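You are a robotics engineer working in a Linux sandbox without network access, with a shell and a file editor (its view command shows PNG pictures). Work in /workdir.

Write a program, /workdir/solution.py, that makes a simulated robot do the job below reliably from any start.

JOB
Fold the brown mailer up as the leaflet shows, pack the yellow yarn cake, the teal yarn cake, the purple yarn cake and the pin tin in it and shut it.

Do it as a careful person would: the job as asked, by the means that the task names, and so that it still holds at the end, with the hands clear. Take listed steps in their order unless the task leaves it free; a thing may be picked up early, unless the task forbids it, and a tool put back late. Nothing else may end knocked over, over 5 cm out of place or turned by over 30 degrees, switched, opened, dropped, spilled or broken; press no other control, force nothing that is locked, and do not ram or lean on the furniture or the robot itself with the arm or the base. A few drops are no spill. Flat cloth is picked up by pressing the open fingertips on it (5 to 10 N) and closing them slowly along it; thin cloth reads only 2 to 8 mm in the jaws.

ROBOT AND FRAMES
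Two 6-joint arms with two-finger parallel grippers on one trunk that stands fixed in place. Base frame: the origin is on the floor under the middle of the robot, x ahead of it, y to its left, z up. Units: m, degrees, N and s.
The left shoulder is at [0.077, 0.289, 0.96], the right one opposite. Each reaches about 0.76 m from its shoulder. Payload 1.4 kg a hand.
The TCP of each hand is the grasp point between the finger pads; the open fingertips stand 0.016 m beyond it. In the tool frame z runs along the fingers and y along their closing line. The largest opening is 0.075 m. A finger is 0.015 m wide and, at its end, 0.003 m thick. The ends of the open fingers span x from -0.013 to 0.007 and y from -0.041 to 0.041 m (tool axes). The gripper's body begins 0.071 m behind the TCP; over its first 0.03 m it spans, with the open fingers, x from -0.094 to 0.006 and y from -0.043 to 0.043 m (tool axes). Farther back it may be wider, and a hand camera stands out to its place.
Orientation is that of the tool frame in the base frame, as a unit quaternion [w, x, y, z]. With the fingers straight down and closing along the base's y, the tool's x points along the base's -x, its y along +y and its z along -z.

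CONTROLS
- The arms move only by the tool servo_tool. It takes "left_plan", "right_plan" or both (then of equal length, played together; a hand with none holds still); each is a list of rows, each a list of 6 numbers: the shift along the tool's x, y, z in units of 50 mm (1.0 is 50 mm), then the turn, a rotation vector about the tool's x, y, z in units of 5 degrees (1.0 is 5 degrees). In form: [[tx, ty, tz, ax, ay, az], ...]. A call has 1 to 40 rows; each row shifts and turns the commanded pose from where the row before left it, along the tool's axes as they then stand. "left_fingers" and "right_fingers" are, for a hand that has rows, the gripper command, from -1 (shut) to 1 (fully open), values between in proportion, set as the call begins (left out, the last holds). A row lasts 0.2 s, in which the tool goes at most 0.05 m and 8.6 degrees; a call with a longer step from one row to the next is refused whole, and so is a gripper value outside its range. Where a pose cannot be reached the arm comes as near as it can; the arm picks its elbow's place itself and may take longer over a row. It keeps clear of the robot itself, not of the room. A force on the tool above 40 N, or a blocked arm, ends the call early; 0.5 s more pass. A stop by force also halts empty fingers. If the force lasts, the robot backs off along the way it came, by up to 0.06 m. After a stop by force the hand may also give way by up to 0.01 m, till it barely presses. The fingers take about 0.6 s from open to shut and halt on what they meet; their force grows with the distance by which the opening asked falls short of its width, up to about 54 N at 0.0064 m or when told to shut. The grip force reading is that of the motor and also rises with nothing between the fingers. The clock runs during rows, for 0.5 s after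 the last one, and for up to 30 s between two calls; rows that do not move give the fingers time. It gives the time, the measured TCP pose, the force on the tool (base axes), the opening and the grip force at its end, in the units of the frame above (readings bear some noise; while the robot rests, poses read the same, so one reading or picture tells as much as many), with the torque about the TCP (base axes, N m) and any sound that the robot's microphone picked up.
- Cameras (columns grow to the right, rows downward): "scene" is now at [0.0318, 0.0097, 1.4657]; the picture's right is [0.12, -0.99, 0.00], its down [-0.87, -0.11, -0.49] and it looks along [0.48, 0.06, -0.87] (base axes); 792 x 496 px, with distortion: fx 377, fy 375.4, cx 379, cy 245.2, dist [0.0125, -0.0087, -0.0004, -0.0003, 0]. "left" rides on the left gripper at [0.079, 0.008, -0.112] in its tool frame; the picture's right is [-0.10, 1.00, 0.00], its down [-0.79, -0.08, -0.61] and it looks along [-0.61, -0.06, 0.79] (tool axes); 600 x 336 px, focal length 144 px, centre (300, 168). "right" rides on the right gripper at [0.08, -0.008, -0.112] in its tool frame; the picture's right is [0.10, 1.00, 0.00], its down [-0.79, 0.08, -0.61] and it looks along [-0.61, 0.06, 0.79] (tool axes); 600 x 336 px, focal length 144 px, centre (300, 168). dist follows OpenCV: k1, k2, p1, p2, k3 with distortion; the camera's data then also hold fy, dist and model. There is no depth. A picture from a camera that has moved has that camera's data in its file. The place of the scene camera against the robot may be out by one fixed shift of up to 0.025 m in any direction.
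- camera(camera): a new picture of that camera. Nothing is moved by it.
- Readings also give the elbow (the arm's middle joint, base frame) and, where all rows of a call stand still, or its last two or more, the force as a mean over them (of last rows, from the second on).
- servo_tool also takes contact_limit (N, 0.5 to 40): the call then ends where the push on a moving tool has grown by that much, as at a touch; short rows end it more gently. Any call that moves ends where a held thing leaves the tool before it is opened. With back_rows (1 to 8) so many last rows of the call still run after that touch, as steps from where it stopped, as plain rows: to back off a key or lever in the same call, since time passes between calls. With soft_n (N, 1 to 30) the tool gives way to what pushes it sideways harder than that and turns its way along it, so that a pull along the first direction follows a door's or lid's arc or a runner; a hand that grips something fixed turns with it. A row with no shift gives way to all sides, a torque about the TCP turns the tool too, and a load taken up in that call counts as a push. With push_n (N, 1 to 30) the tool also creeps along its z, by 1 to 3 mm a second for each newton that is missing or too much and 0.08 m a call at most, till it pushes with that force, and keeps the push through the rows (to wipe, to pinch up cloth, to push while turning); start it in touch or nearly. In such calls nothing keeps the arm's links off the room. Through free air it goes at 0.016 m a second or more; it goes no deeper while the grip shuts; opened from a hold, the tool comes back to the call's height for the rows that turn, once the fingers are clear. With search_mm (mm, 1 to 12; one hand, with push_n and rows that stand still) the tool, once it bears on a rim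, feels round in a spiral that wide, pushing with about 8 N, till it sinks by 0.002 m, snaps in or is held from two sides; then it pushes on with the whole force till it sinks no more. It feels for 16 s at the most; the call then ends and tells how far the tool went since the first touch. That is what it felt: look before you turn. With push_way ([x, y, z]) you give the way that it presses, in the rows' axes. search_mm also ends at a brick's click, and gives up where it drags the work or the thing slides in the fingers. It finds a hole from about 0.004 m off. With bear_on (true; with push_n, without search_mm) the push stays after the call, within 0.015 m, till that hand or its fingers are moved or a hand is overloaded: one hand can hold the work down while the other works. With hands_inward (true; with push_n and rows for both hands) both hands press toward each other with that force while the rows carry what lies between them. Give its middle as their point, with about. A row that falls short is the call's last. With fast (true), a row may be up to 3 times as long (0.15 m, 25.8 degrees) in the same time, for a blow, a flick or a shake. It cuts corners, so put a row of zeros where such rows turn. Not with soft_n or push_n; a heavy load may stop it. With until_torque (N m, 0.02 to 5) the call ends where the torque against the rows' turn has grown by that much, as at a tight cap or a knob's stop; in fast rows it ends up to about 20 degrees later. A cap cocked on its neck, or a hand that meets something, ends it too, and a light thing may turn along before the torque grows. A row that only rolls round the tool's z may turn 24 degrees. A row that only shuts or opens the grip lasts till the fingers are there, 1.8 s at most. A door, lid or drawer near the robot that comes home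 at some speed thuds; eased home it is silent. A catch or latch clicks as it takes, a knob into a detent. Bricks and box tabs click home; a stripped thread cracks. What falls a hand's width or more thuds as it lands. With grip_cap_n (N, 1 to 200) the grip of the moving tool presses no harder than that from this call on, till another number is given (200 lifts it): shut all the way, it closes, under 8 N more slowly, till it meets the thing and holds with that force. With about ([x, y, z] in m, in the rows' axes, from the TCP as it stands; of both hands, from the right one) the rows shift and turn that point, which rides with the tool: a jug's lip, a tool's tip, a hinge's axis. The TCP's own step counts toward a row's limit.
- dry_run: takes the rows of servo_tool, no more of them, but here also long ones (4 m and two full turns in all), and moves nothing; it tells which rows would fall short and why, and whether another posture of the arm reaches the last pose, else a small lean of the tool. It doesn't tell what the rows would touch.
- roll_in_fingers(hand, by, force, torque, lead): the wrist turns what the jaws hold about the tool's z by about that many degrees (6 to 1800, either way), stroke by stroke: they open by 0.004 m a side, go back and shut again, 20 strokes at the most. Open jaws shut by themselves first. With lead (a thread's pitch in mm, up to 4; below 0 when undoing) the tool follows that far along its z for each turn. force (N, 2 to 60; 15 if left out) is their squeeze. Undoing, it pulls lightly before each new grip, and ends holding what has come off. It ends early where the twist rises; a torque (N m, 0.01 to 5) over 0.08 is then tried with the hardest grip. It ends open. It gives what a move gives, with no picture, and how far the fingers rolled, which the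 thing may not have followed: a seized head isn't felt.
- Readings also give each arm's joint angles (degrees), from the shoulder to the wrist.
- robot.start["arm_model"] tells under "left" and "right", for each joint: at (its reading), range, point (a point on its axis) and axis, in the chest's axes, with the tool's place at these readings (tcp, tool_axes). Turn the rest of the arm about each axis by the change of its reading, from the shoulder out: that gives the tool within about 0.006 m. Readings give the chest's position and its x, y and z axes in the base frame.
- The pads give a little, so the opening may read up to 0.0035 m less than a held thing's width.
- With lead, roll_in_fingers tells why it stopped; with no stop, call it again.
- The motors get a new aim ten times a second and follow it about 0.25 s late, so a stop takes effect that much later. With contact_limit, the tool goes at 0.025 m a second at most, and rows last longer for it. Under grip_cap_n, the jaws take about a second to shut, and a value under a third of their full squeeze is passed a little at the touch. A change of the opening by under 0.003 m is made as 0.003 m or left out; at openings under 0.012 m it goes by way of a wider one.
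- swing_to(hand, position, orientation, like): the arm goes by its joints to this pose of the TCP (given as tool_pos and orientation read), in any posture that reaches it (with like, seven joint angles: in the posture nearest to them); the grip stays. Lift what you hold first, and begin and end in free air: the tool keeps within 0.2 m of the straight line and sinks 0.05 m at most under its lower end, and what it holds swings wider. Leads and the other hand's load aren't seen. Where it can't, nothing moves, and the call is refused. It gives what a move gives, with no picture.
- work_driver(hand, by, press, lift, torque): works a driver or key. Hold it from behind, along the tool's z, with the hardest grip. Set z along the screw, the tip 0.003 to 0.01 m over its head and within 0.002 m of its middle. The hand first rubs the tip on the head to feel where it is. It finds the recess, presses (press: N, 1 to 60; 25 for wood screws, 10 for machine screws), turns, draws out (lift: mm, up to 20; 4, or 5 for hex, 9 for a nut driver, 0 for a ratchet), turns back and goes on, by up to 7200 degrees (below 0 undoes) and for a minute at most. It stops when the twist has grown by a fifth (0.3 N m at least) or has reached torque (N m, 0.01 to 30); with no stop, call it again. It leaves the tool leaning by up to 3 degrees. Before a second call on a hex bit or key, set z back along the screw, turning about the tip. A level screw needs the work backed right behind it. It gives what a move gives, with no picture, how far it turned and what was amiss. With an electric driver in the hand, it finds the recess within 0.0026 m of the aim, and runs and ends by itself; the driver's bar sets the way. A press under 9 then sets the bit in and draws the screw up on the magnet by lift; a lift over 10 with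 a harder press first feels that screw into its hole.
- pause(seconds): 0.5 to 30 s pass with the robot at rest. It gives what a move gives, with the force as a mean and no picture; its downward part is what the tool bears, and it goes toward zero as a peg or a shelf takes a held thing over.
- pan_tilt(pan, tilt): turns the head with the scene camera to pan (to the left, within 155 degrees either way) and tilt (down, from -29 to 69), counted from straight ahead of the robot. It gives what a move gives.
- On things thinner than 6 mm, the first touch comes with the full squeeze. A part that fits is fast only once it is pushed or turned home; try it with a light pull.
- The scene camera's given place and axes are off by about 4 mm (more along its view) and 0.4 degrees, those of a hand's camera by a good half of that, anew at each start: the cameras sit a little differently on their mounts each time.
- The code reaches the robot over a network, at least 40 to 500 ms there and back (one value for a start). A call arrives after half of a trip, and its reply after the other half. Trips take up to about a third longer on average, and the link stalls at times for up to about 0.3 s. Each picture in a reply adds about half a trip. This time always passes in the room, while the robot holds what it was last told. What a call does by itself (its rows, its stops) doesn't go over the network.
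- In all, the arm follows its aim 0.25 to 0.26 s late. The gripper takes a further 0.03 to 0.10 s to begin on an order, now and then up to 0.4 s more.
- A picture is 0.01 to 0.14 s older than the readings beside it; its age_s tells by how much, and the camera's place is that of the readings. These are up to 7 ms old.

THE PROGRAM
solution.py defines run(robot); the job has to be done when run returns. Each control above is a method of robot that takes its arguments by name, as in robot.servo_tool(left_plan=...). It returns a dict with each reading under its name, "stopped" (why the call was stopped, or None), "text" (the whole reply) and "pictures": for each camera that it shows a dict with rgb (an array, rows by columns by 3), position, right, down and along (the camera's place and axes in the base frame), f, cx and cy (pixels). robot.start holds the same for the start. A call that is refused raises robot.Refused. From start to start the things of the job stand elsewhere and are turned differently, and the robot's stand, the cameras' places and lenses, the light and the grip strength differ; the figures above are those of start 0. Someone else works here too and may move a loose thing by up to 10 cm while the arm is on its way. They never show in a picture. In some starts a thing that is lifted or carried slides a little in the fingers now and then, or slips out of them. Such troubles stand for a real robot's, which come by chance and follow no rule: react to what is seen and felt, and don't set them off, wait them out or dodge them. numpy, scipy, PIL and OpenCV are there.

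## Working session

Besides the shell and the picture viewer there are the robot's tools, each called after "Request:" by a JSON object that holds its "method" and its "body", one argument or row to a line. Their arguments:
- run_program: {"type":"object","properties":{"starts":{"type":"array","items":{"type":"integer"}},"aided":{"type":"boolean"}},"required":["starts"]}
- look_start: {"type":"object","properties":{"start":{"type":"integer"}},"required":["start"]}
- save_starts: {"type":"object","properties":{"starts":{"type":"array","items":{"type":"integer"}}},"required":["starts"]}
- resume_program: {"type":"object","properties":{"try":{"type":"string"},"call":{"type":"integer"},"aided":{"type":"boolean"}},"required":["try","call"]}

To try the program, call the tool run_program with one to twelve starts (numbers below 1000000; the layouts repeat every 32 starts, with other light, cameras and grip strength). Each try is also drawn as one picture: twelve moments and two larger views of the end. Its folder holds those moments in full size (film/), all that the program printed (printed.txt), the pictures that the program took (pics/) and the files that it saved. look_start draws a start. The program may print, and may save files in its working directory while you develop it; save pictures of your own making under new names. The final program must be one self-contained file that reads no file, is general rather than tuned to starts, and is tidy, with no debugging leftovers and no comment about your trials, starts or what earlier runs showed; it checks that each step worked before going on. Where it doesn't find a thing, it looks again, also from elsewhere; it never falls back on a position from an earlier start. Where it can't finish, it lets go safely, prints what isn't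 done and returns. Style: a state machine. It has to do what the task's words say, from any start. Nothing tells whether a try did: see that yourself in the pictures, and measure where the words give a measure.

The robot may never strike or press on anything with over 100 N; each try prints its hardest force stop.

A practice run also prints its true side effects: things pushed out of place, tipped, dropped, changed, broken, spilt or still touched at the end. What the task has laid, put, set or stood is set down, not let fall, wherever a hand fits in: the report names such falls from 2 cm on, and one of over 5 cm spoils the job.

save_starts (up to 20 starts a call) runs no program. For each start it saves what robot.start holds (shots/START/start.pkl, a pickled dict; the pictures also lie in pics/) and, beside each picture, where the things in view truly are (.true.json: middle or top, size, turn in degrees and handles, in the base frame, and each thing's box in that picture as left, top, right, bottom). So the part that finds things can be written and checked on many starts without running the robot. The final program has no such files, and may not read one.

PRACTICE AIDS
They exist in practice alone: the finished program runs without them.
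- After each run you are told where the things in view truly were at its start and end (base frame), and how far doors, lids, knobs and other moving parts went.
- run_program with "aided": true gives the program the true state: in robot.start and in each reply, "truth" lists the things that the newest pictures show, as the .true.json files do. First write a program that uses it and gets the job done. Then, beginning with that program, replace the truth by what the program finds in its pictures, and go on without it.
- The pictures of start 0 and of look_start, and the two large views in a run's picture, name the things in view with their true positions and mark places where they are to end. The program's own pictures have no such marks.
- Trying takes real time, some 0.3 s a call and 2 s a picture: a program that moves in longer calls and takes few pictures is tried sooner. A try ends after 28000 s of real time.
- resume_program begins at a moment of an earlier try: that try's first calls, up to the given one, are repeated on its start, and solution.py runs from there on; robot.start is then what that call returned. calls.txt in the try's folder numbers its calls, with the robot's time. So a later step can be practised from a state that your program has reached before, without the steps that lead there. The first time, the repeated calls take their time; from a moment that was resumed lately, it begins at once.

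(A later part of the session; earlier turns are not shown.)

```bash
cd /workdir; cat src/b_worlds.py src/c_motion.py src/d_hands.py
```

```text
# ---------------------------------------------------------------- finding things

RADIUS = 21.0
THINGS = {  # height, and hue against the table's: log(red / green), log(green / blue)
    "pin tin": (20, (0.03, 0.08)),
    "purple yarn cake": (28, (0.66, -0.73)),
    "yellow yarn cake": (28, (0.25, 1.42)),
    "teal yarn cake": (28, (-1.1, -0.07)),
}
BROWN = (0.16, 0.24)


class Plan:
    """A view flattened onto a level plane (rows along x, columns along y), its colours set against the table's."""

    def __init__(self, view, pose, height, centre, half, cell):
        xs, ys = (middle + np.arange(-span, span + 0.1, cell) for middle, span in zip(centre, half))
        self.cell = cell
        self.points = np.stack(np.meshgrid(xs, ys, [height], indexing="ij"), -1)[:, :, 0]
        self.pixels = view.project(self.points, pose)
        self.seen = view.inside(self.pixels, 1) & ((self.points - pose[0]) @ pose[1][:, 2] > 20)
        shade = np.log((sample(view.rgb, self.pixels) + 4) / (table_colour(view, pose, height) + 4))
        self.hue, self.light = shade[..., :2] - shade[..., 1:], shade[..., 1]

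    def like(self, hue, tolerance, darkest=-9):
        return self.seen & (np.linalg.norm(self.hue - hue, axis=-1) < tolerance) & (self.light > darkest)

    def brown(self):
        return self.like(BROWN, 0.12, -1.3)

    def bare(self):
        return self.like((0, 0), 0.07, -0.8)


def table_colour(view, pose, height):
    """The table is the commonest pale thing within the arms' reach."""
    points = np.stack(np.meshgrid(np.arange(250, 650, 8), np.arange(-350, 450, 8), [height]), -1).reshape(-1, 3)
    pixels = view.project(points, pose)
    keep = view.inside(pixels) & ((points - pose[0]) @ pose[1][:, 2] > 20)
    colours = sample(view.rgb, pixels[keep]) if keep.sum() > 200 else view.rgb.reshape(-1, 3)
    low, high = np.percentile(colours[:, 2], (60, 85))
    return np.median(colours[(colours[:, 2] >= low) & (colours[:, 2] <= high)], axis=0)


def match_mailer(view, belief, centre, half, yaws):
    """The place and yaw at which the mailer, folded as it is believed to be, best covers what is brown."""
    pose, size = belief.camera(view), 380
    plan = Plan(view, pose, belief["table"][0], centre, np.add(half, size), 4)
    evidence = plan.brown().astype(np.float32) - plan.bare()
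    pose = belief.camera_on_box(view)
    model = Plan(view, pose, 0, (0, 0), (size, size), 4)
    outline = sample(draw_mailer(view, pose, panel_frames(belief.angles()), 1), model.pixels) * model.seen
    pattern = (2.0 * outline - cv2.dilate(outline, np.ones((11, 11)))).astype(np.float32)
    best = []
    for yaw in yaws:
        turned = cv2.warpAffine(pattern, cv2.getRotationMatrix2D((size / 4, size / 4), yaw, 1), pattern.shape)
        _, score, _, (column, row) = cv2.minMaxLoc(cv2.matchTemplate(evidence, turned, cv2.TM_CCORR))
        best.append((score, *plan.points[row + size // 4, column + size // 4, :2], yaw))
    return vec(*max(best)[1:])


def centroid(points):
    """The middle and the area of the convex hull of these pixels."""
    moments = cv2.moments(cv2.convexHull(points.astype(np.float32)))
    area = max(moments["m00"], 1e-6)
    return vec(moments["m10"], moments["m01"]) / area, area


def find_yarn(pose, plan, allowed, height, hue):
    """Where a yarn cake stands: its blob of colour is matched with the outline of a cylinder."""
    mask = cv2.medianBlur((plan.like(hue, 0.5 * np.linalg.norm(hue)) & allowed).astype(np.uint8), 3)
    count, labels, stats, _ = cv2.connectedComponentsWithStats(cv2.dilate(mask, np.ones((3, 3))))
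    if count < 2:
        return None
    blob = (labels == 1 + stats[1:, cv2.CC_STAT_AREA].argmax()) & (mask > 0)
    middle, area = centroid(plan.points[blob][:, :2])
    around = np.array([(*rz(angle)[:2, 0] * (RADIUS - 1), z) for angle in range(0, 360, 15) for z in (2, height - 1)])
    level = plan.points[0, 0, 2]
    foot = vec(*middle, level - height)
    for _ in range(3):
        rays = foot + around - pose[0]
        modelled, full = centroid((pose[0] + rays * (level - pose[0][2]) / rays[:, 2:])[:, :2])
        foot[:2] += middle - modelled
    return foot[:2] if 0.6 < area / full < 1.6 else None


def find_tin(plan, allowed, hue):
    """Where the tin stands: its lid is a pale disc with dark lettering and a darker ring all round it."""
    light = cv2.GaussianBlur(plan.light, (0, 0), 1 / plan.cell)

    def ring(image, radius):
        return np.array([np.roll(image, np.round(rz(angle)[:2, 0] * radius / plan.cell).astype(int), (0, 1))
                         for angle in np.arange(0, 360, 22.5)])

    lid = ring(light, 16)
    steps = np.minimum(lid - np.min([ring(light, radius) for radius in (20, 22, 24)], axis=0), 0.4)
    pale = ring(plan.like(hue, 0.25, -0.8), 16).mean(0) > 0.8
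    lettered = np.median(lid, axis=0) - cv2.blur(light, (14 // plan.cell + 1,) * 2) > 0.02
    even = np.ptp(np.percentile(lid, (20, 80), axis=0), axis=0) < 0.15
    clear = (np.abs(ring(light, 36) - ring(light, 42)) < 0.12).mean(0) > 0.4
    score = np.where(allowed & pale & lettered & even & clear, np.percentile(steps, 20, axis=0) + steps.mean(0), 0) / 2
    near = np.linalg.norm(plan.points - plan.points.reshape(-1, 3)[score.argmax()], axis=-1) < 6
    weight = np.maximum(score - 0.8 * score.max(), 0) * near
    return np.average(plan.points[near][:, :2], axis=0, weights=weight[near]) if score.max() > 0.135 else None


def find_thing(view, belief, site, name, centre=(450, 0), half=(300, 600)):
    """The foot of a thing that stands on the table within this window, or None."""
    (height, hue), pose, table = THINGS[name], belief.camera(view), belief["table"][0]
    plan = Plan(view, pose, table + height, centre[:2], half, 2 if half[0] > 150 else 1)
    allowed = (site.inland(plan.points) > -15) & (site.off_leaflet(plan.points) > -5)
    place = find_tin(plan, allowed, hue) if name == "pin tin" else find_yarn(pose, plan, allowed, height, hue)
    return None if place is None else vec(*place, table)


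def find_table(view, belief):
    """How far the table reaches towards the robot (x) and to the right (y); beyond lies a darker, grained floor."""
    plan = Plan(view, belief.camera(view), belief["table"][0], (400, -50), (260, 550), 2)
    grain = cv2.blur(np.abs(plan.light - cv2.blur(plan.light, (5, 5))), (5, 5))
    top = (plan.bare() & (grain < 0.02)).astype(float) - (~plan.brown() & ((grain > 0.03) | (plan.light < -1)))
    xs, ys = plan.points[:, 0, 0], plan.points[0, :, 1]

    def edge(profile, places):
        rise = np.convolve(profile, np.r_[np.ones(12), -np.ones(12)], "valid")
        return places[rise.argmax() + 12]

    front = edge(top[xs < 400][:, np.abs(ys - 100) < 350].mean(1), xs)
    return front, edge(top[(xs > front) & (xs < front + 120)][:, ys < -200].mean(0), ys)


def find_leaflet(view, belief):
    """The near right corner of the leaflet's stand and its yaw, from the large brown drawing in that corner."""
    plan = Plan(view, belief.camera(view), belief["table"][0], (680, 250), (220, 350), 2)
    mailer = draw_mailer(view, belief.camera_on_box(view), panel_frames(belief.angles()), 1)
    mask = plan.like((0.22, 0.32), 0.22, -1.8) & (sample(cv2.dilate(mailer, np.ones((7, 7))), plan.pixels) == 0)
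    count, labels, stats, _ = cv2.connectedComponentsWithStats(cv2.medianBlur(mask.astype(np.uint8), 5))
    wide = [i for i in range(1, count) if stats[i, cv2.CC_STAT_AREA] * plan.cell ** 2 > 7500]
    if not wide:
        return None
    drawing = min((plan.points[labels == i] for i in wide), key=lambda points: points[:, :2].mean())
    yaws = np.arange(-25, 30, 0.5)
    depths = [drawing @ rz(yaw)[:, 0] for yaw in yaws]
    yaw = yaws[np.argmax([np.sum(np.clip(np.percentile(depth, 0.3) + 6 - depth, 0, 6)) for depth in depths])]
    local = drawing @ rz(yaw)
    near = np.percentile(local[:, 0], 0.3)
    right = np.percentile(local[local[:, 0] < near + 20, 1], 1)
    return rz(yaw) @ vec(near - 17, right - 22, belief["table"][0]), yaw


# ---------------------------------------------------------------- moving the arms

FRICTION = vec(0.42, 0.22, 0.3, 0.72, 0.7, 0.77)       # how far each joint rests behind its command when idle
GEAR_LOSS = 0.15                                       # and how much farther for each degree of strain
WEIGHT = vec(0, 36, 26, 4.3, 4.3, 0)                   # what each joint carries (N)
SAG = vec(0, 0.014, 0.055, 0.05, 0.14, 0)              # the share of it that the motors do not make up for
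MOST_STRAIN, MOST_LAG = 15.0, 100.0                    # an arm that lags much more counts as blocked
BACKLASH = vec(0.2, 0.06, 0.02, 0.07, 0.1, 0.06)       # how far each link rests behind its motor
STIFFNESS = vec(80, 80, 80, 10, 10, 10) * 1000 * RAD   # N mm for a degree


def matrix_of(quaternion):
    return Rotation.from_quat(np.roll(quaternion, -1)).as_matrix()


def wrench(push=()):
    return np.r_[push, np.zeros(6)][:6]


def friction(hand, joints, strain):
    """For each joint, the dead band about its command and the sag under the arm's weight (degrees)."""
    _, frame, places, ways = chain(hand, joints)
    levers = jacobian(places[5] + 50 * frame[:, 2], places, ways)[2] / RAD
    levers[1] = 0.6 * levers[1] + 0.4 * jacobian((places[2] + places[3]) / 2, places, ways)[2, 1] / RAD
    carried = WEIGHT * levers / STIFFNESS
    return FRICTION + GEAR_LOSS * np.abs(carried + strain), SAG * carried


class Rig:
    """The robot, driven in true coordinates: it makes up for the arms' errors and their joints' friction."""

    def __init__(self, robot):
        self.robot = robot
        self.belief = Belief()
        self.reading = robot.start
        self.clicks = 0
        self.site = None
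        self.head = None
        self.seen = None
        self.shape = {}
        self.locked = set()
        self.carried = None
        self.command = {hand: self.read_joints(hand) for hand in HANDS}
        self.exact = dict.fromkeys(HANDS, False)
        self.way = {hand: np.zeros(6) for hand in HANDS}
        self.strain = {hand: np.zeros(6) for hand in HANDS}
        self.goal = {hand: None for hand in HANDS}
        self.push = {hand: np.zeros(6) for hand in HANDS}

    def read_tool(self, hand):
        return np.array(self.reading[hand + "_tool_pos"]) * 1000, matrix_of(self.reading[hand + "_orientation"])

    def read_joints(self, hand):
        """The joint readings, sharpened with the finer reading of the tool's place."""
        joints = np.delete(np.array(self.reading[hand + "_joint angles"], float), 2)
        at, _, places, ways = chain(hand, joints)
        slope = jacobian(at, places, ways)[:3]
        return joints + slope.T @ np.linalg.solve(slope @ slope.T + 8 * np.eye(3), self.read_tool(hand)[0] - at)

    def joints(self, hand):
        return self.read_joints(hand) - BACKLASH * self.way[hand]

    def tip(self, hand):
        """The true pose of the point midway between the fingers' ends."""
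        place, axes = chain(hand, self.joints(hand), self.belief[hand])[:2]
        return place + axes @ TIP, axes

    def width(self, hand):
        return self.reading[hand + "_width"] * 1000

    def solve(self, hand, pose, seed=None):
        return solve_arm(hand, pose, seed, self.belief[hand])

    def view(self, name):
        view = View(name, self.robot.camera(camera=name)["pictures"][name])
        if name in HANDS:
            view.read_tool, view.joints = self.read_tool(name), self.joints(name)
        return view

    def fill(self, commands):
        """The commands with further rows put in wherever a step would be too long."""
        rows = {hand: [self.command[hand]] for hand in commands}
        for targets in zip(*commands.values()):
            steps = [(chain(hand, rows[hand][-1]), chain(hand, target)) for hand, target in zip(commands, targets)]
            parts = int(np.ceil(max(max(np.linalg.norm(b[0] - a[0]) / 42, np.linalg.norm(rotvec(a[1].T @ b[1])) / 7.6, 1)
                                    for a, b in steps)))
            for hand, target in zip(commands, targets):
                rows[hand] += list(np.linspace(rows[hand][-1], target, parts + 1)[1:])
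        return rows

    def send(self, commands, openings=None, **options):
        """Play rows of commanded joint angles, as many for each hand.

        A stop sets both arms' commands back to where the arms are.  Unless a thing is being carried, the
        stop that reports a thing leaving the fingers is only card giving way, and the rows go on.
        """
        options.update({hand + "_fingers": float(np.clip(width / 37.5 - 1, -1, 1))
                        for hand, width in (openings or {}).items()})
        for _ in range(12):
            rows = self.fill(commands)
            for hand in rows:
                poses = [chain(hand, joints)[:2] for joints in rows[hand][:41]]
                options[hand + "_plan"] = [np.r_[a[1].T @ (b[0] - a[0]) / 50, rotvec(a[1].T @ b[1]) / 5].tolist()
                                           for a, b in zip(poses, poses[1:])]
            self.reading = self.robot.servo_tool(**options)
            self.clicks += self.reading["text"].count("click")
            stop, played = self.reading["stopped"], len(poses) - 1
            holding = {hand: self.command[hand] for hand in HANDS if stop and hand not in rows and self.push[hand].any()}
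            self.command.update({hand: rows[hand][played] for hand in rows})
            for hand in HANDS if stop else rows if "out of reach" in self.reading["text"] else ():
                self.command[hand], self.exact[hand] = self.read_joints(hand), False
            if stop and (self.carried or "left the tool" not in stop):
                raise Failure(stop)
            if stop:
                played = int(re.search(r"row (\d+)|$", stop)[1] or played) - 1
            commands = {hand: rows[hand][played + 1:] for hand in rows}
            count = len(next(iter(commands.values())))
            if not count:
                return
            commands.update({hand: [command] * count for hand, command in holding.items()})
        raise Failure("the arms were stopped again and again")

    def swing(self, hand, pose):
        """Go by the joints to a pose in free air, after which the arm's command is known exactly."""
        joints = solve_arm(hand, pose)[0]
        self.reading = self.robot.swing_to(hand=hand, position=((pose[0] - pose[1] @ TIP) / 1000).tolist(),
                                           orientation=np.roll(Rotation.from_matrix(pose[1]).as_quat(), 1).tolist())
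        self.command[hand], self.exact[hand] = joints, True
        self.way[hand] = np.clip((joints - self.read_joints(hand)) / FRICTION, -1, 1)
        self.goal[hand], self.push[hand], self.strain[hand] = None, np.zeros(6), np.zeros(6)

    def lead(self, hand, aims):
        """Commands under which the joints, for all their friction, follow the aims and push as asked."""
        now, way, before, rows = self.joints(hand), self.way[hand], self.strain[hand], []
        for *pose, push in aims:
            joints, miss = self.solve(hand, pose, now)
            if miss > 7:
                raise Failure(f"the {hand} hand cannot reach {np.round(pose[0])}")
            _, _, places, ways = chain(hand, joints)
            slope = jacobian(pose[0], places, ways)
            strain = slope.T @ (push / vec(RAD, RAD, RAD, 1, 1, 1)) / STIFFNESS
            strain /= max(1, np.abs(strain).max() / MOST_STRAIN, np.linalg.norm(slope[:3] @ strain) / MOST_LAG)
            way = np.clip(way + (joints - now + strain - before) / 0.2, -1, 1)
            band, sag = friction(hand, joints, strain)
            rows.append(joints + (BACKLASH + band) * way + sag + strain)
            now, before = joints, strain
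        self.way[hand], self.strain[hand] = way, before
        return rows

    def move(self, paths, openings=None, step=12.0, hold=2, least=1, **options):
        """Take the fingertips through aims (as many for each hand), at most step mm to a row.

        An aim is a place, tool axes and, if the hand is to push there, a force or a wrench.
        """
        aims = {}
        for hand, path in paths.items():
            aims[hand] = [(*(self.goal[hand] or self.tip(hand)), self.push[hand])]
            aims[hand] += [(*aim[:2], wrench(*aim[2:])) for aim in (path if isinstance(path, list) else [path])]
        rows = {hand: [] for hand in aims}
        for pairs in zip(*(zip(path, path[1:]) for path in aims.values())):
            parts = int(np.ceil(max(max(np.linalg.norm(b[0] - a[0]) / step, least,
                                        np.linalg.norm(rotvec(a[1].T @ b[1])) / min(7, step / 2.5)) for a, b in pairs)))
            for hand, (a, b) in zip(aims, pairs):
                rows[hand] += [(*blend(a, b, k), a[2] + (b[2] - a[2]) * k) for k in np.arange(1, parts + 1) / parts]
        commands = {hand: self.lead(hand, rows[hand]) for hand in aims}
        for hand in aims:
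            commands[hand] += commands[hand][-1:] * hold
            self.goal[hand], self.push[hand] = rows[hand][-1][:2], rows[hand][-1][2]
        self.send(commands, openings, **options)

    def miss(self, hand):
        """From the fingertips to their goal."""
        return self.goal[hand][0] - self.tip(hand)[0]

    def settle(self, hands, tolerance=1.0, tries=4):
        """Nudge the joints until the fingertips are on their goals."""
        for _ in range(tries):
            commands = {}
            for hand in hands:
                place, axes = self.tip(hand)
                miss = np.r_[self.goal[hand][0] - place, rotvec(self.goal[hand][1] @ axes.T)]
                if np.linalg.norm(miss[:3]) < tolerance:
                    continue
                slope = jacobian(place, *chain(hand, self.joints(hand))[2:]) * vec(1, 1, 1, .3, .3, .3)[:, None]
                miss[3:] *= 0.3
                step = np.linalg.solve(slope.T @ slope + 0.02 * np.eye(6), slope.T @ miss)
                way = np.clip(self.way[hand] + step / 0.1, -1, 1)
                band = friction(hand, self.joints(hand), self.strain[hand])[0]
                command = self.command[hand] + step + (band + BACKLASH) * (way - self.way[hand]) * 0.9
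                commands[hand], self.way[hand] = [command] * 2, way
            if not commands:
                return
            self.send(commands)


# ---------------------------------------------------------------- ways of using the hands

def stance(hand, lean=0, toward=0, heading=0):
    """Tool axes in the box frame.

    The hand leans towards the robot (toward = 0) or its own side (90).  The fingers close from left
    to right (heading = 0) or from front to back (90, their broad side turned to the other hand).
    """
    mirror = np.diag([1.0, -SIDE[hand], 1.0])
    return mirror @ rz(toward) @ ry(-lean) @ rz(heading - toward) @ mirror @ DOWN


def sided(hand, x, y, z):
    """A point or direction, its y counted towards the hand's own side."""
    return vec(x, SIDE[hand] * y, z)


def above(pose, height):
    return pose[0] + UP * height, pose[1]


def touching(point, normal, axes, opening=0, finger=None):
    """The pose in which a fingertip just touches a surface at this point.

    Of open fingers it is the one that lies in the direction given as finger.
    """
    x, y, _ = axes.T @ normal
    if finger is None:
        return point + normal * (6.5 * abs(x) + 3 * abs(y)), axes
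    closing = axes[:, 1] * np.sign(axes[:, 1] @ finger)
    return point + normal * (6.5 * abs(x) + 1.5 * abs(y)) - closing * (opening / 2 + 1.5), axes


def placed(rig, aims):
    """Aims in the box frame, turned into the base frame."""
    origin, frame = rig.belief.box()
    return [(origin + frame @ place, frame @ axes, (wrench(*push).reshape(2, 3) @ frame.T).ravel())
            for place, axes, *push in (aims if isinstance(aims, list) else [aims])]


def work(rig, hand, aims, opening=None, **options):
    """Move one hand through aims given in the box frame."""
    rig.move({hand: placed(rig, aims)}, None if opening is None else {hand: opening}, **options)


def follow(rig, hand, aims):
    """As work, but aim by aim, pushing the harder the farther the fingers fall behind."""
    extra = np.zeros(3)
    for place, axes, push in placed(rig, aims):
        rig.move({hand: (place, axes, push + wrench(extra))}, step=6, least=2, hold=0)
        extra = np.clip(extra + 0.1 * rig.miss(hand), -3, 3)


def reaches(rig, hand, poses):
    """Whether the hand gets to all these poses without stretching or folding its arm to the utmost."""
    return all(miss < 1 and 42 < joints[2] < 165 for joints, miss in (rig.solve(hand, pose) for pose in poses))


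def parking(hand):
    return sided(hand, 270, 400, 950), DOWN


def park(rig, *hands):
    """Take the hands aside, out of the head camera's way."""
    rig.move({hand: parking(hand) for hand in hands}, step=40, hold=0)
    for hand in hands:
        if not rig.exact[hand]:
            rig.swing(hand, parking(hand))


def lift_off(rig, hand, distance=70):
    """Take the push off and draw the fingers back the way they point, unless that leads to the robot's body."""
    place, axes = rig.goal[hand]
    away = 1.2 * UP if axes[0, 2] > 0.8 else unit(UP - axes[:, 2])
    rig.move({hand: [(place, axes), (place + UP * 8, axes), (place + away * distance, axes)]}, step=15, least=2, hold=0)


def let_go(rig, hand, opening=30):
    """Take the push off, open the fingers, draw them back and park the hand."""
    rig.move({hand: rig.tip(hand)}, least=3, hold=1)
    rig.move({hand: rig.goal[hand]}, {hand: opening}, hold=3, grip_cap_n=200)
    lift_off(rig, hand)
    park(rig, hand)


def hold_down(rig, hand, x, y, axes):
    """Pin the card to the table with the shut fingertips."""
    pose = touching(sided(hand, x, y, CARD), UP, axes)
    work(rig, hand, above(pose, 25), 0, step=30)
    work(rig, hand, above(pose, 1), step=8, hold=1)
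    work(rig, hand, (*pose, -18 * UP), least=4)


def pinch(rig, hand, approach, grip, opening, force, thickness=CARD):
    """Lower the open fingers astride a wall and shut them on it."""
    work(rig, hand, approach, opening, step=30)
    work(rig, hand, grip, step=10)
    rig.settle([hand], 1.2, 3)
    work(rig, hand, grip, 0, hold=7, grip_cap_n=force)
    if not thickness / 2 < rig.width(hand) < thickness + 5:
        raise Failure(f"the {hand} hand did not get hold of the card")
```

```bash
cd /workdir; cat src/d_looks.py src/e_table.py
```

```text
# ---------------------------------------------------------------- looking

GAZES = [((20, 110, 110), rz(-30)), ((70, 40, 60), ry(-25) @ rz(-70)), ((-20, 30, 55), rx(-30) @ rz(-90)),
         ((30, 140, 55), rx(-30)), ((60, 20, 55), rx(-25) @ ry(-20) @ rz(20)), ((-20, 60, 60), ry(15) @ rz(-20))]
HEAD_POSES = ((0, 62), (0, 50), (-22, 62), (22, 62))


def glances(rig):
    """Pictures of the head camera from one pose of the head after another; the first is its usual one."""
    for pan, tilt in HEAD_POSES:
        if rig.head != (pan, tilt):
            rig.reading, rig.head = rig.robot.pan_tilt(pan=pan, tilt=tilt), (pan, tilt)
        yield rig.view("scene")


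def overviews(rig):
    """Pictures of the hands' cameras from above their own halves of the table."""
    for x, hand in itertools.product((330, 430), HANDS):
        rig.move({hand: (sided(hand, x, 270, 900), stance(hand, 15))}, step=30, hold=3)
        view = rig.view(hand)
        park(rig, hand)
        yield view


def look(rig, *guesses, spread=10):
    """Find the mailer anew, since it may have been moved.

    Each guess holds angles that creases may now have; where the outline leaves it open, the first one stands.
    """
    guesses = guesses or ({},)
    for count, view in enumerate(glances(rig)):
        trials = []
        for guess in guesses:
            trials.append(rig.belief.copy())
            trials[-1].reset(WHERE["box"], rig.belief["box"], (3, 3, 1))
            trials[-1].expect({**dict.fromkeys(CREASES, 0), **rig.shape}, 3 if rig.shape else 0.01)
            trials[-1].expect(dict.fromkeys(rig.locked, 90), 0.1)
            trials[-1].expect(guess, spread)
        *place, yaw = rig.belief["box"]
        reach, turned = (300, 88) if count else (140, 32)
        match = match_mailer(view, trials[0], place, (reach, reach), yaw + np.arange(-turned, turned + 1, 4))
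        if np.any(np.abs(match - rig.belief["box"]) > (9, 9, 5)):
            for trial in trials[:]:
                trials.append(trial.copy())
                trials[-1].reset(WHERE["box"], match, (8, 8, 3))
        shares = [trial.update(view, gauge=False) + 0.01 * (i == 0) for i, trial in enumerate(trials)]
        if max(shares) > 0.4:
            best = int(np.argmax(shares))
            rig.belief, rig.seen, angles = trials[best], view, trials[best].angles()
            rig.shape.update({name: angles[name] for name in guesses[best % len(guesses)]})
            return angles
    raise Failure("the mailer is not to be seen")


def look_from_side(rig, *guesses):
    """As look, and then along the lid's creases with a hand's camera, since the head sees too little of them."""
    look(rig, *guesses)
    for hand in HANDS[::-1]:
        pose = placed(rig, (sided(hand, 80, 290, 70), stance(hand, 25, 40, 40)))[0][:2]
        if rig.site.headroom(pose) < 0 or not reaches(rig, hand, [pose]):
            continue
        rig.move({hand: pose}, step=30, hold=3)
        view, trials = rig.view(hand), [rig.belief.copy() for _ in guesses]
        park(rig, hand)
        for trial, guess in zip(trials, guesses):
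            trial.reset(WHERE["box"], trial["box"], (3, 3, 1))
            trial.expect(guess, 8)
        shares = [trial.update(view, gauge=False) + 0.01 * (i == 0) for i, trial in enumerate(trials)]
        if max(shares) > 0.4:
            rig.shape.update({name: trials[np.argmax(shares)].angles()[name] for name in guesses[0]})
            return rig.shape
    raise Failure("the mailer is not to be seen from its side")


def survey(rig):
    """Find the flat blank wherever it lies, the table's edges and the leaflet."""
    park(rig, *HANDS)
    for view in glances(rig):
        belief = rig.belief.copy()
        belief.reset(WHERE["box"], HANDY, (100, 100, 30))
        belief.reset(WHERE["box"], match_mailer(view, belief, (420, -50), (240, 320), range(-180, 180, 4)), (20, 20, 4))
        if belief.update(view) > 0.4 and (leaflet := find_leaflet(view, belief)):
            rig.belief, rig.site = belief, Site(belief["table"][0], find_table(view, belief), leaflet)
            return
    raise Failure("the blank and the leaflet are not to be seen")


def gaze_poses(rig, hand):
    """Poses over the flat blank that bend the arm in many ways, within its reach and clear of the leaflet."""
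    origin, frame = rig.belief.box()
    anchor, mirror = origin + frame @ vec(50, 0, 0) - vec(50, 0, 0), np.diag([1.0, SIDE[hand], 1.0])
    anchor[0] = np.clip(anchor[0], 330, 400)
    for _ in range(20):
        poses = [(anchor + mirror @ place, mirror @ axes @ mirror @ DOWN) for place, axes in GAZES]
        if min(rig.site.off_leaflet(place + HULL @ axes.T).min() for place, axes in poses) < 25:
            anchor[0] -= 12
        elif reaches(rig, hand, poses):
            return poses
        else:
            anchor += sided(hand, -3, 15, 0)
    raise Failure(f"the {hand} hand has no room to look at the blank")


def calibrate(rig):
    """Look at the flat blank with all three cameras, which shows the arms' and the cameras' errors."""
    look(rig)
    belief = rig.belief.copy()
    belief.reset(WHERE["box"], belief["box"], (25, 25, 3))
    belief.update(rig.seen)
    for hand in HANDS:
        fitted = 0
        for pose in gaze_poses(rig, hand):
            rig.move({hand: pose}, {hand: 0}, step=30, hold=3)
            trial = belief.copy()
            if trial.update(rig.view(hand)) > 0.45:
                belief, fitted = trial, fitted + 1
        park(rig, hand)
        if fitted < 4:
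            raise Failure(f"the {hand} hand's camera did not make out the blank")
    before, rig.belief = rig.belief, belief
    try:
        place = belief["box"]
        look(rig)
        if np.any(np.abs(rig.belief["box"] - place) > (4, 4, 1.5)):
            raise Failure("the blank was moved while the arms were gauged")
    except Failure:
        rig.belief = before
        raise
    leaflet = find_leaflet(rig.seen, rig.belief)
    if leaflet is not None:
        rig.site = Site(rig.belief["table"][0], find_table(rig.seen, rig.belief), leaflet)


# ---------------------------------------------------------------- the table and what stands on it

# Areas in the box frame (x from, x to, y from, y to) for each stage of the mailer: its own, and with what
# the hands need low down.
FLAT, RAISED, LOCKED = STAGES = range(3)
TRAY_AREA = [(-107, 107, -144, 144), (-54, 54, -212, 212)]
BLANK_AREA = TRAY_AREA + [(107, 205, -131, 131), (107, 258, -85, 85)]
AREAS = BLANK_AREA, TRAY_AREA, [(-56, 56, -102, 180)]
ROOMS = (BLANK_AREA + [(-10, 35, -228, 228), (107, 230, -283, 0), (-125, -107, -64, 37)],
         TRAY_AREA + [(-68, 91, -315, 315), (-191, -107, -117, 0), (54, 190, -195, 195)],
         [(-68, 75, -260, 315), (-195, -54, -120, -70)])
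TOLERANCES = (7, 9, 3), (10, 18, 5), (6, 15, 4)
HANDY = vec(390, -20, 0)   # the mailer's place (x, y, yaw) at which both hands reach all of it best
PIVOT = vec(45, 0, 0)      # the point of the blank about which it turns in the least room
TRUNK = vec(155, 880)      # the robot's own body reaches so far forward and so high
HULL = vec(*[(x, y, z) for x in (-94, 7) for y in (-47, 47) for z in (-71, -111)],
           *[(102, y, z) for y in (-22, 22) for z in (-125, -153)],
           *[(x, y, -190) for x in (-86, -2) for y in (-42, 42)])  # corners of the hand, from the fingertips


def seen_from(places, points):
    """Points of the table in the box frame, for each of these places of the mailer."""
    places, points = np.reshape(places, (-1, 1, 3)), np.asarray(points)
    local = (points[..., 0] - places[..., 0] + 1j * (points[..., 1] - places[..., 1])) * np.exp(-1j * RAD * places[..., 2])
    return local.real, local.imag


def apart(points, places, areas):
    """How far each point is from the nearest of the areas, with the mailer at any of the places (below 0: inside)."""
    x, y = seen_from(places, points)
    beyond = np.array([(np.maximum(x0 - x, x - x1), np.maximum(y0 - y, y - y1)) for x0, x1, y0, y1 in areas])
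    return (np.linalg.norm(np.maximum(beyond, 0), axis=1) + np.minimum(beyond.max(1), 0)).min((0, 1))


class Site:
    """The table's edges, the leaflet that leans back on its stand, and where the things to be packed stand."""

    def __init__(self, table, edges, leaflet):
        self.table = table
        self.front, self.right = edges
        self.corner, self.axes = leaflet[0], rz(leaflet[1])
        self.things = {}
        self.packed = []
        self.places = self.work_place(FLAT), self.work_place(RAISED), HANDY + (13, 0, 0)

    def inland(self, points):
        return np.minimum(points[..., 0] - self.front, points[..., 1] - self.right)

    def off_leaflet(self, points):
        depth, width, height = np.moveaxis((points - self.corner) @ self.axes, -1, 0)
        return np.maximum((0.7 * height - depth) / 1.22, -width)

    def stand(self):
        """Points along the two sides of the leaflet's stand that face the work."""
        steps = np.arange(0, 300, 20)[:, None]
        return self.corner + np.r_[steps * self.axes[:, 1], steps[:10] * self.axes[:, 0]]

    def others(self, name=None):
        return np.array([foot for other, foot in self.things.items() if other != name] + [vec(0, 0, 0)])

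    def headroom(self, pose):
        """How far the hand keeps from the leaflet and the robot's body."""
        hull = pose[0] + HULL @ pose[1].T
        return min(self.off_leaflet(np.r_[hull, [pose[0]]]).min(), (hull[:, ::2] - TRUNK).max(1).min() - 20)

    def work_place(self, stage):
        """The handiest place for the mailer at which it, and the left hand behind it, keep off the leaflet."""
        xs, ys = (range(350, 436, 5), range(-130, -19, 5)) if stage == FLAT else (range(380, 401, 2), [HANDY[1]])
        areas, borne = (BLANK_AREA, 103) if stage == FLAT else (TRAY_AREA + [(0, 80, 0, 300)], 66)

        def cost(place):
            crowding = max(0, 12 - apart(self.stand(), place, areas).min()) + max(0, self.front + borne - place[0])
            return np.abs(place - HANDY) @ (1, 0.7, 0) + 20 * crowding

        return min((vec(x, y, 0) for x in xs for y in ys), key=cost)

    def route(self, start, goal, areas):
        """One or two legs, each a row of places, that lead the mailer round the leaflet to its goal."""
        first, last = (vec(x, y, wrap(yaw)) + rz(yaw) @ PIVOT for x, y, yaw in (start, goal))
        trunk = vec(*[(TRUNK[0] + 15, y) for y in range(-450, 300, 30)])
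        gap = min(11, apart(self.stand(), [start, goal], areas).min()) - 3

        def legs(*bends):
            ways = [np.linspace(a, b, 9) for a, b in zip((first, *bends), (*bends, last))]
            return [way - [rz(yaw) @ PIVOT for yaw in way[:, 2]] for way in ways]

        def cost(route):
            places = np.concatenate(route)
            return (np.linalg.norm(np.diff(places, axis=0) * (1, 1, 2), axis=1).sum() + 40 * len(route)
                    + 40 * max(0, gap - apart(self.stand(), places, areas).min())
                    + 3 * max(0, -apart(trunk, places[2:], areas).min())
                    + 60 * np.sum(apart(self.others(), places, areas) < RADIUS + 8))

        return min([legs()] + [legs(vec(x, y, yaw)) for x in range(360, 481, 20) for y in range(-220, 61, 20)
                               for yaw in np.linspace(first[2], last[2], 5)], key=cost)


# ---------------------------------------------------------------- carrying things

LEAN = 25  # a thing is held with the hand leaning so far, as it has to lean over the tray's wall


def around(foot, name, axes, up=UP):
    """The pose in which the fingers' ends lie along the upper part of a round thing that stands at foot."""
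    return foot + up * max(THINGS[name][0] - 9, 13) + axes[:, 2] * 8, axes


def in_tray(rig, foot):
    return "left rim" in rig.locked and apart([foot], rig.belief["box"], [(-45, 45, -80, 80)])[0] < 0


def tray_grip(rig, hand, name, slot):
    """The grip on a thing at this place of the tray: the hand keeps off the lid by tipping what is near it."""
    tip = ry(np.interp(slot[0], (-20, -3, 20), (0, -10, -18)))
    foot = vec(*slot, CARD + RADIUS * abs(tip[2, 0]))
    return placed(rig, around(foot, name, tip @ stance(hand, LEAN, 90, 90), tip[:, 2]))[0][:2]


def best_grip(rig, hand, name, foot, lean=LEAN):
    """The grip on a thing at this place that keeps clear of its neighbours, the leaflet and the robot, or None."""
    def merit(toward):
        place, axes = grip = around(foot, name, stance(hand, lean, toward, toward))
        fingers = place + vec(*[(x, y, z) for x, z in ((0, 0), (-25, -22), (-45, -45)) for y in (-38, 38)]) @ axes.T
        offsets = fingers[:, None] - rig.site.others(name)
        neighbours = np.maximum(np.linalg.norm(offsets[..., :2], axis=-1) - RADIUS - 7, offsets[..., 2] - 30).min()
        return min(neighbours, rig.site.headroom(grip), rig.site.headroom(above(grip, 60)), 15) - 0.03 * abs(toward - 50)

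    if in_tray(rig, foot):
        return tray_grip(rig, hand, name, np.ravel(seen_from(rig.belief["box"], [foot])))
    for toward in sorted(range(-60, 151, 15), key=merit, reverse=True):
        grip = around(foot, name, stance(hand, lean, toward, toward))
        if merit(toward) > -2 and reaches(rig, hand, [grip, above(grip, 60)]):
            return grip
    return None


def nearer_hand(foot):
    return "left" if foot[1] > 0 else "right"


def free_spot(rig, hand, name, room, lean):
    """The nearest place out of the way at which this hand can set a thing down and pack it from later, or None."""
    site, source = rig.site, rig.site.things[name]
    spots = vec(*[(x, y, site.table) for x in range(240, 641, 10) for y in range(-480, 501, 10)])
    spots = spots[(site.inland(spots) > 30) & (site.off_leaflet(spots) > 45) & (room(spots) > RADIUS + 14)
                  & (np.linalg.norm(spots[:, None] - site.others(name), axis=-1).min(1) > 70)
                  & (SIDE[hand] * spots[:, 1] > 0)]
    order = np.argsort(np.linalg.norm(spots - source, axis=1) + np.abs(spots[:, 0] - 400) / 3 - 3 * np.minimum(room(spots), 55))
    for spot in spots[order[:60]]:
        if all(best_grip(rig, hand, name, spot, angle) for angle in {lean, LEAN}):
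            return spot
    return None


def locate(rig, *names):
    """Find these things anywhere on the table: with the head camera, and failing that with the hands' cameras."""
    missing = set(names)
    for view in itertools.chain(glances(rig), overviews(rig)) if missing else ():
        for name in sorted(missing):
            foot = find_thing(view, rig.belief, rig.site, name)
            if foot is not None:
                rig.site.things[name] = foot
                missing.remove(name)
        if not missing:
            break
    if missing:
        raise Failure(f"the {min(missing)} is not to be seen")


def take(rig, hand, name, lean=LEAN):
    """Hover over a thing, see with the hand's camera that it is still there, and grip it."""
    site = rig.site
    expected = site.things.pop(name)
    for height in (70, 55, 85, 70):
        grip = best_grip(rig, hand, name, expected, lean)
        if grip is None:
            raise Failure(f"the {hand} hand cannot get at the {name}")
        rig.move({hand: above(grip, height)}, {hand: 54 if in_tray(rig, expected) else 70}, step=30, hold=3, grip_cap_n=200)
        foot = find_thing(rig.view(hand), rig.belief, site, name, expected, (130, 130))
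        if foot is not None and np.linalg.norm(foot - expected) < 12:
            break
        expected = expected if foot is None else foot
    else:
        raise Failure(f"the {name} was not where the hand went for it")
    grip = grip[0] + foot - expected, grip[1]
    rig.move({hand: [above(grip, 40), grip]}, step=10)
    rig.settle([hand], 1.5, 2)
    rig.move({hand: grip}, {hand: 0}, hold=8, grip_cap_n=6)
    if not holds(rig, hand):
        raise Failure(f"the fingers did not get hold of the {name}")
    site.things[name], rig.carried = foot, (hand, name, grip)
    return grip


def holds(rig, hand):
    return 22 < rig.width(hand) < 52


def haul(rig, path, **options):
    """Move the hand that carries a thing, and make sure that it still has it."""
    hand, name, _ = rig.carried
    rig.move({hand: path}, **options)
    if not holds(rig, hand):
        raise Failure(f"the {name} slipped from the fingers")


def low_way(rig, goal):
    """Poses that take the carried thing to just above the goal, no higher than the things on the way call for."""
    _, name, grip = rig.carried
    line = np.linspace(grip[0], goal[0], 30)[:, None, :2]
    height = 10 if np.linalg.norm(line - rig.site.others(name)[:, :2], axis=-1).min() > 62 else 40
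    return [above(grip, height), above(goal, height)]


def set_down(rig, pose, spare=18):
    """Lower the carried thing until it stands, open the fingers by so much and raise them."""
    hand = rig.carried[0]
    haul(rig, [above(pose, 2), (*pose, -0.8 * UP)], step=8, least=2)
    rig.carried = None
    rig.move({hand: pose}, {hand: rig.width(hand) + spare}, hold=3, grip_cap_n=200)
    rig.move({hand: above(pose, 60)}, step=15, hold=0)


def put_aside(rig, name, room):
    """Carry a thing out of the way; where its own side of the table has no room, pass it to the other hand."""
    site, hand = rig.site, nearer_hand(rig.site.things[name])
    for hand in (hand, OTHER[hand]):
        lean = next((lean for lean in (LEAN, 35, 45, 15) if best_grip(rig, hand, name, site.things[name], lean)), None)
        if lean is not None:
            break
    else:
        raise Failure(f"neither hand can get at the {name}")
    spot = free_spot(rig, hand, name, room, lean)
    if spot is None:
        spot = passing_spot(rig, hand, name, lean)
    goal = best_grip(rig, hand, name, spot, lean)
    take(rig, hand, name, lean)
    haul(rig, low_way(rig, goal), step=20)
    set_down(rig, goal)
    site.things[name] = spot
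    park(rig, hand)


def passing_spot(rig, hand, name, lean):
    """A place just over the table's middle, on the flat blank if need be, that both hands reach."""
    site = rig.site
    for x in (400, 340, 460):
        spot = sided(hand, x, -20, site.table)
        spot[2] += CARD * (apart([spot], rig.belief["box"], BLANK_AREA)[0] < RADIUS / 2)
        if (not rig.shape and np.linalg.norm(site.others(name) - spot, axis=1).min() > 70
                and best_grip(rig, hand, name, spot, lean) and best_grip(rig, OTHER[hand], name, spot)):
            return spot
    raise Failure(f"there is no room to put the {name} aside")


# ---------------------------------------------------------------- sliding the mailer

DRAG, GIVE = 2.3, 5  # the force (N) that slides the pressed card, and how far the fingers move before it does
INNER_GRIPS = [(x, s * y) for x, y in ((0, 125), (80, 115), (0, 55), (160, 45), (235, 50)) for s in (1, -1)]
EDGE_GRIPS = [(x, s * y) for x, y in ((0, 180), (-80, 115), (165, 100)) for s in (1, -1)]


def pressing(rig, hand, grip, places, stances):
    """Poses in which the shut fingers ride on this point of the mailer through these places, or None."""
    points = [vec(x, y, rig.site.table + CARD) + rz(yaw) @ vec(*grip, 0) for x, y, yaw in places]
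    for axes in stances if rig.site.inland(np.array(points)).min() > 10 else ():
        poses = [touching(point, UP, axes) for point in points]
        if min(map(rig.site.headroom, poses)) > 0 and reaches(rig, hand, [above(poses[0], 50), poses[-1], above(poses[-1], 50)]):
            return poses
    return None


def sliding_paths(rig, places):
    """For each hand a path on the mailer: far apart on the blank, and in front of the back wall once that stands."""
    options, walled = {}, rig.shape.get("back", 0) > 10
    for hand in HANDS:
        if walled:
            grips, stances = [(-5, SIDE[hand] * y) for y in (128, 108, 88)], [rz(places[0][2]) @ stance(hand, 33, 90, 90)]
        else:
            grips = INNER_GRIPS + ([] if rig.shape else EDGE_GRIPS)
            stances = stance(hand, 15, 90), stance(hand, 25, 45), stance(hand, 35, 45)
        options[hand] = [path for grip in grips if (path := pressing(rig, hand, grip, places, stances))]

    def merit(pair):
        left, right = (np.array([pose[0] for pose in path]) for path in pair)
        awkward = sum(np.abs(path[:, 0] - 400).max() for path in (left, right)) + np.abs(left + right)[:, 1].max()
        return min(np.linalg.norm(left[0] - right[0]), 260) - awkward / 4 - 20 * max(0, 140 - (left - right)[:, 1].min())

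    pairs = list(itertools.product(options["left"], options["right"]))
    if not pairs or not walled and merit(max(pairs, key=merit)) < 0:
        return None
    return dict(zip(HANDS, max(pairs, key=merit)))


def slide(rig, leg):
    """Press both hands on the mailer and take it along this leg, as far as they can follow it in one stroke."""
    for count in (9, 7, 5, 3):
        places = leg[:count:2]
        if (count == 3 or abs(places[-1][2] - places[0][2]) < 50) and (paths := sliding_paths(rig, places)):
            break
    else:
        raise Failure("the hands cannot get at the mailer to slide it")
    press, level = -8 * UP, vec(1, 1, 0)
    rig.move({hand: above(paths[hand][0], 50) for hand in HANDS}, dict.fromkeys(HANDS, 0), step=30, grip_cap_n=200)
    rig.move({hand: [above(paths[hand][0], 1), (*paths[hand][0], press)] for hand in HANDS}, step=10, least=3, hold=1)
    landed, pull = {hand: rig.miss(hand) * level for hand in HANDS}, dict.fromkeys(HANDS, 0)
    for i in range(1, len(places)):
        aims = {}
        for hand in HANDS:
            way = paths[hand][i][0] - paths[hand][i - 1][0]
            way /= max(np.linalg.norm(way), 2)
            aims[hand] = paths[hand][i][0] + GIVE * way, paths[hand][i][1], press + DRAG * way + pull[hand]
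        rig.move(aims, step=10, least=3, hold=1)
        pull = {hand: np.clip(pull[hand] + (rig.miss(hand) * level - landed[hand]) / 20, -2, 2) for hand in HANDS}
    rig.move({hand: [rig.tip(hand), above(rig.tip(hand), 70)] for hand in HANDS}, step=20, least=2, hold=0)
    park(rig, *HANDS)
    rig.belief.reset(WHERE["box"], places[-1], 1)


def front_grip(hand, angle):
    """The pose in which the fingers pinch the raised front wall."""
    return on_panel({"front": angle}, "front", -84, SIDE[hand] * 38), ry(angle - 90) @ stance(hand, 35, 90, 90)


def tow(rig, leg):
    """Pinch the raised front wall and lead the mailer along this leg."""
    for hand in HANDS[::1 if leg[0][1] > HANDY[1] else -1]:
        place, axes = grip = front_grip(hand, rig.belief.angles()["front"])
        path = [(vec(x, y, rig.site.table) + rz(yaw) @ place, rz(yaw) @ axes) for x, y, yaw in leg]
        if reaches(rig, hand, [above(path[0], 55), *path[::4]]):
            break
    else:
        raise Failure("the hands cannot get at the mailer to move it")
    pinch(rig, hand, above(grip, 55), grip, 28, 20)
    rig.move({hand: path[1:]}, step=10)
    rig.settle([hand], 1.5, 3)
    let_go(rig, hand)
    rig.belief.reset(WHERE["box"], leg[-1], 1)


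def arrange(rig, stage):
    """Get the mailer to its work place, with the things out of its way and out of the hands' way."""
    site, areas, goal = rig.site, AREAS[stage], rig.site.places[stage]
    tolerance = TOLERANCES[max(stage, bool(rig.shape))]
    for _ in range(16):
        look(rig)
        for name in site.things:
            foot = find_thing(rig.seen, rig.belief, site, name, site.things[name], (130, 130))
            site.things[name] = site.things[name] if foot is None else foot
        locate(rig, *set(THINGS) - set(site.things) - set(site.packed))
        place = rig.belief["box"] * (1, 1, 0) + (0, 0, wrap(rig.belief["box"][2]))
        legs = site.route(place, goal, areas) if np.any(np.abs(place - goal) > tolerance) else []
        if len(legs) > 1 and np.all(np.abs(legs[0][-1] - place) < (12, 12, 4)):
            del legs[0]

        def room(points):
            return np.min([apart(points, np.concatenate([[place], *legs]), areas),
                           *(apart(points, site.places[later], ROOMS[later]) for later in STAGES[stage:])], axis=0)

        blocking = [name for name, foot in site.things.items() if room([foot])[0] < RADIUS + 5 and not in_tray(rig, foot)]
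        if blocking:
            put_aside(rig, min(blocking, key=lambda name: room([site.things[name]])[0]), room)
        elif legs:
            (tow if rig.shape.get("front", 0) > 62 else slide)(rig, legs[0])
        else:
            return
    raise Failure("the mailer does not get to its work place")
```

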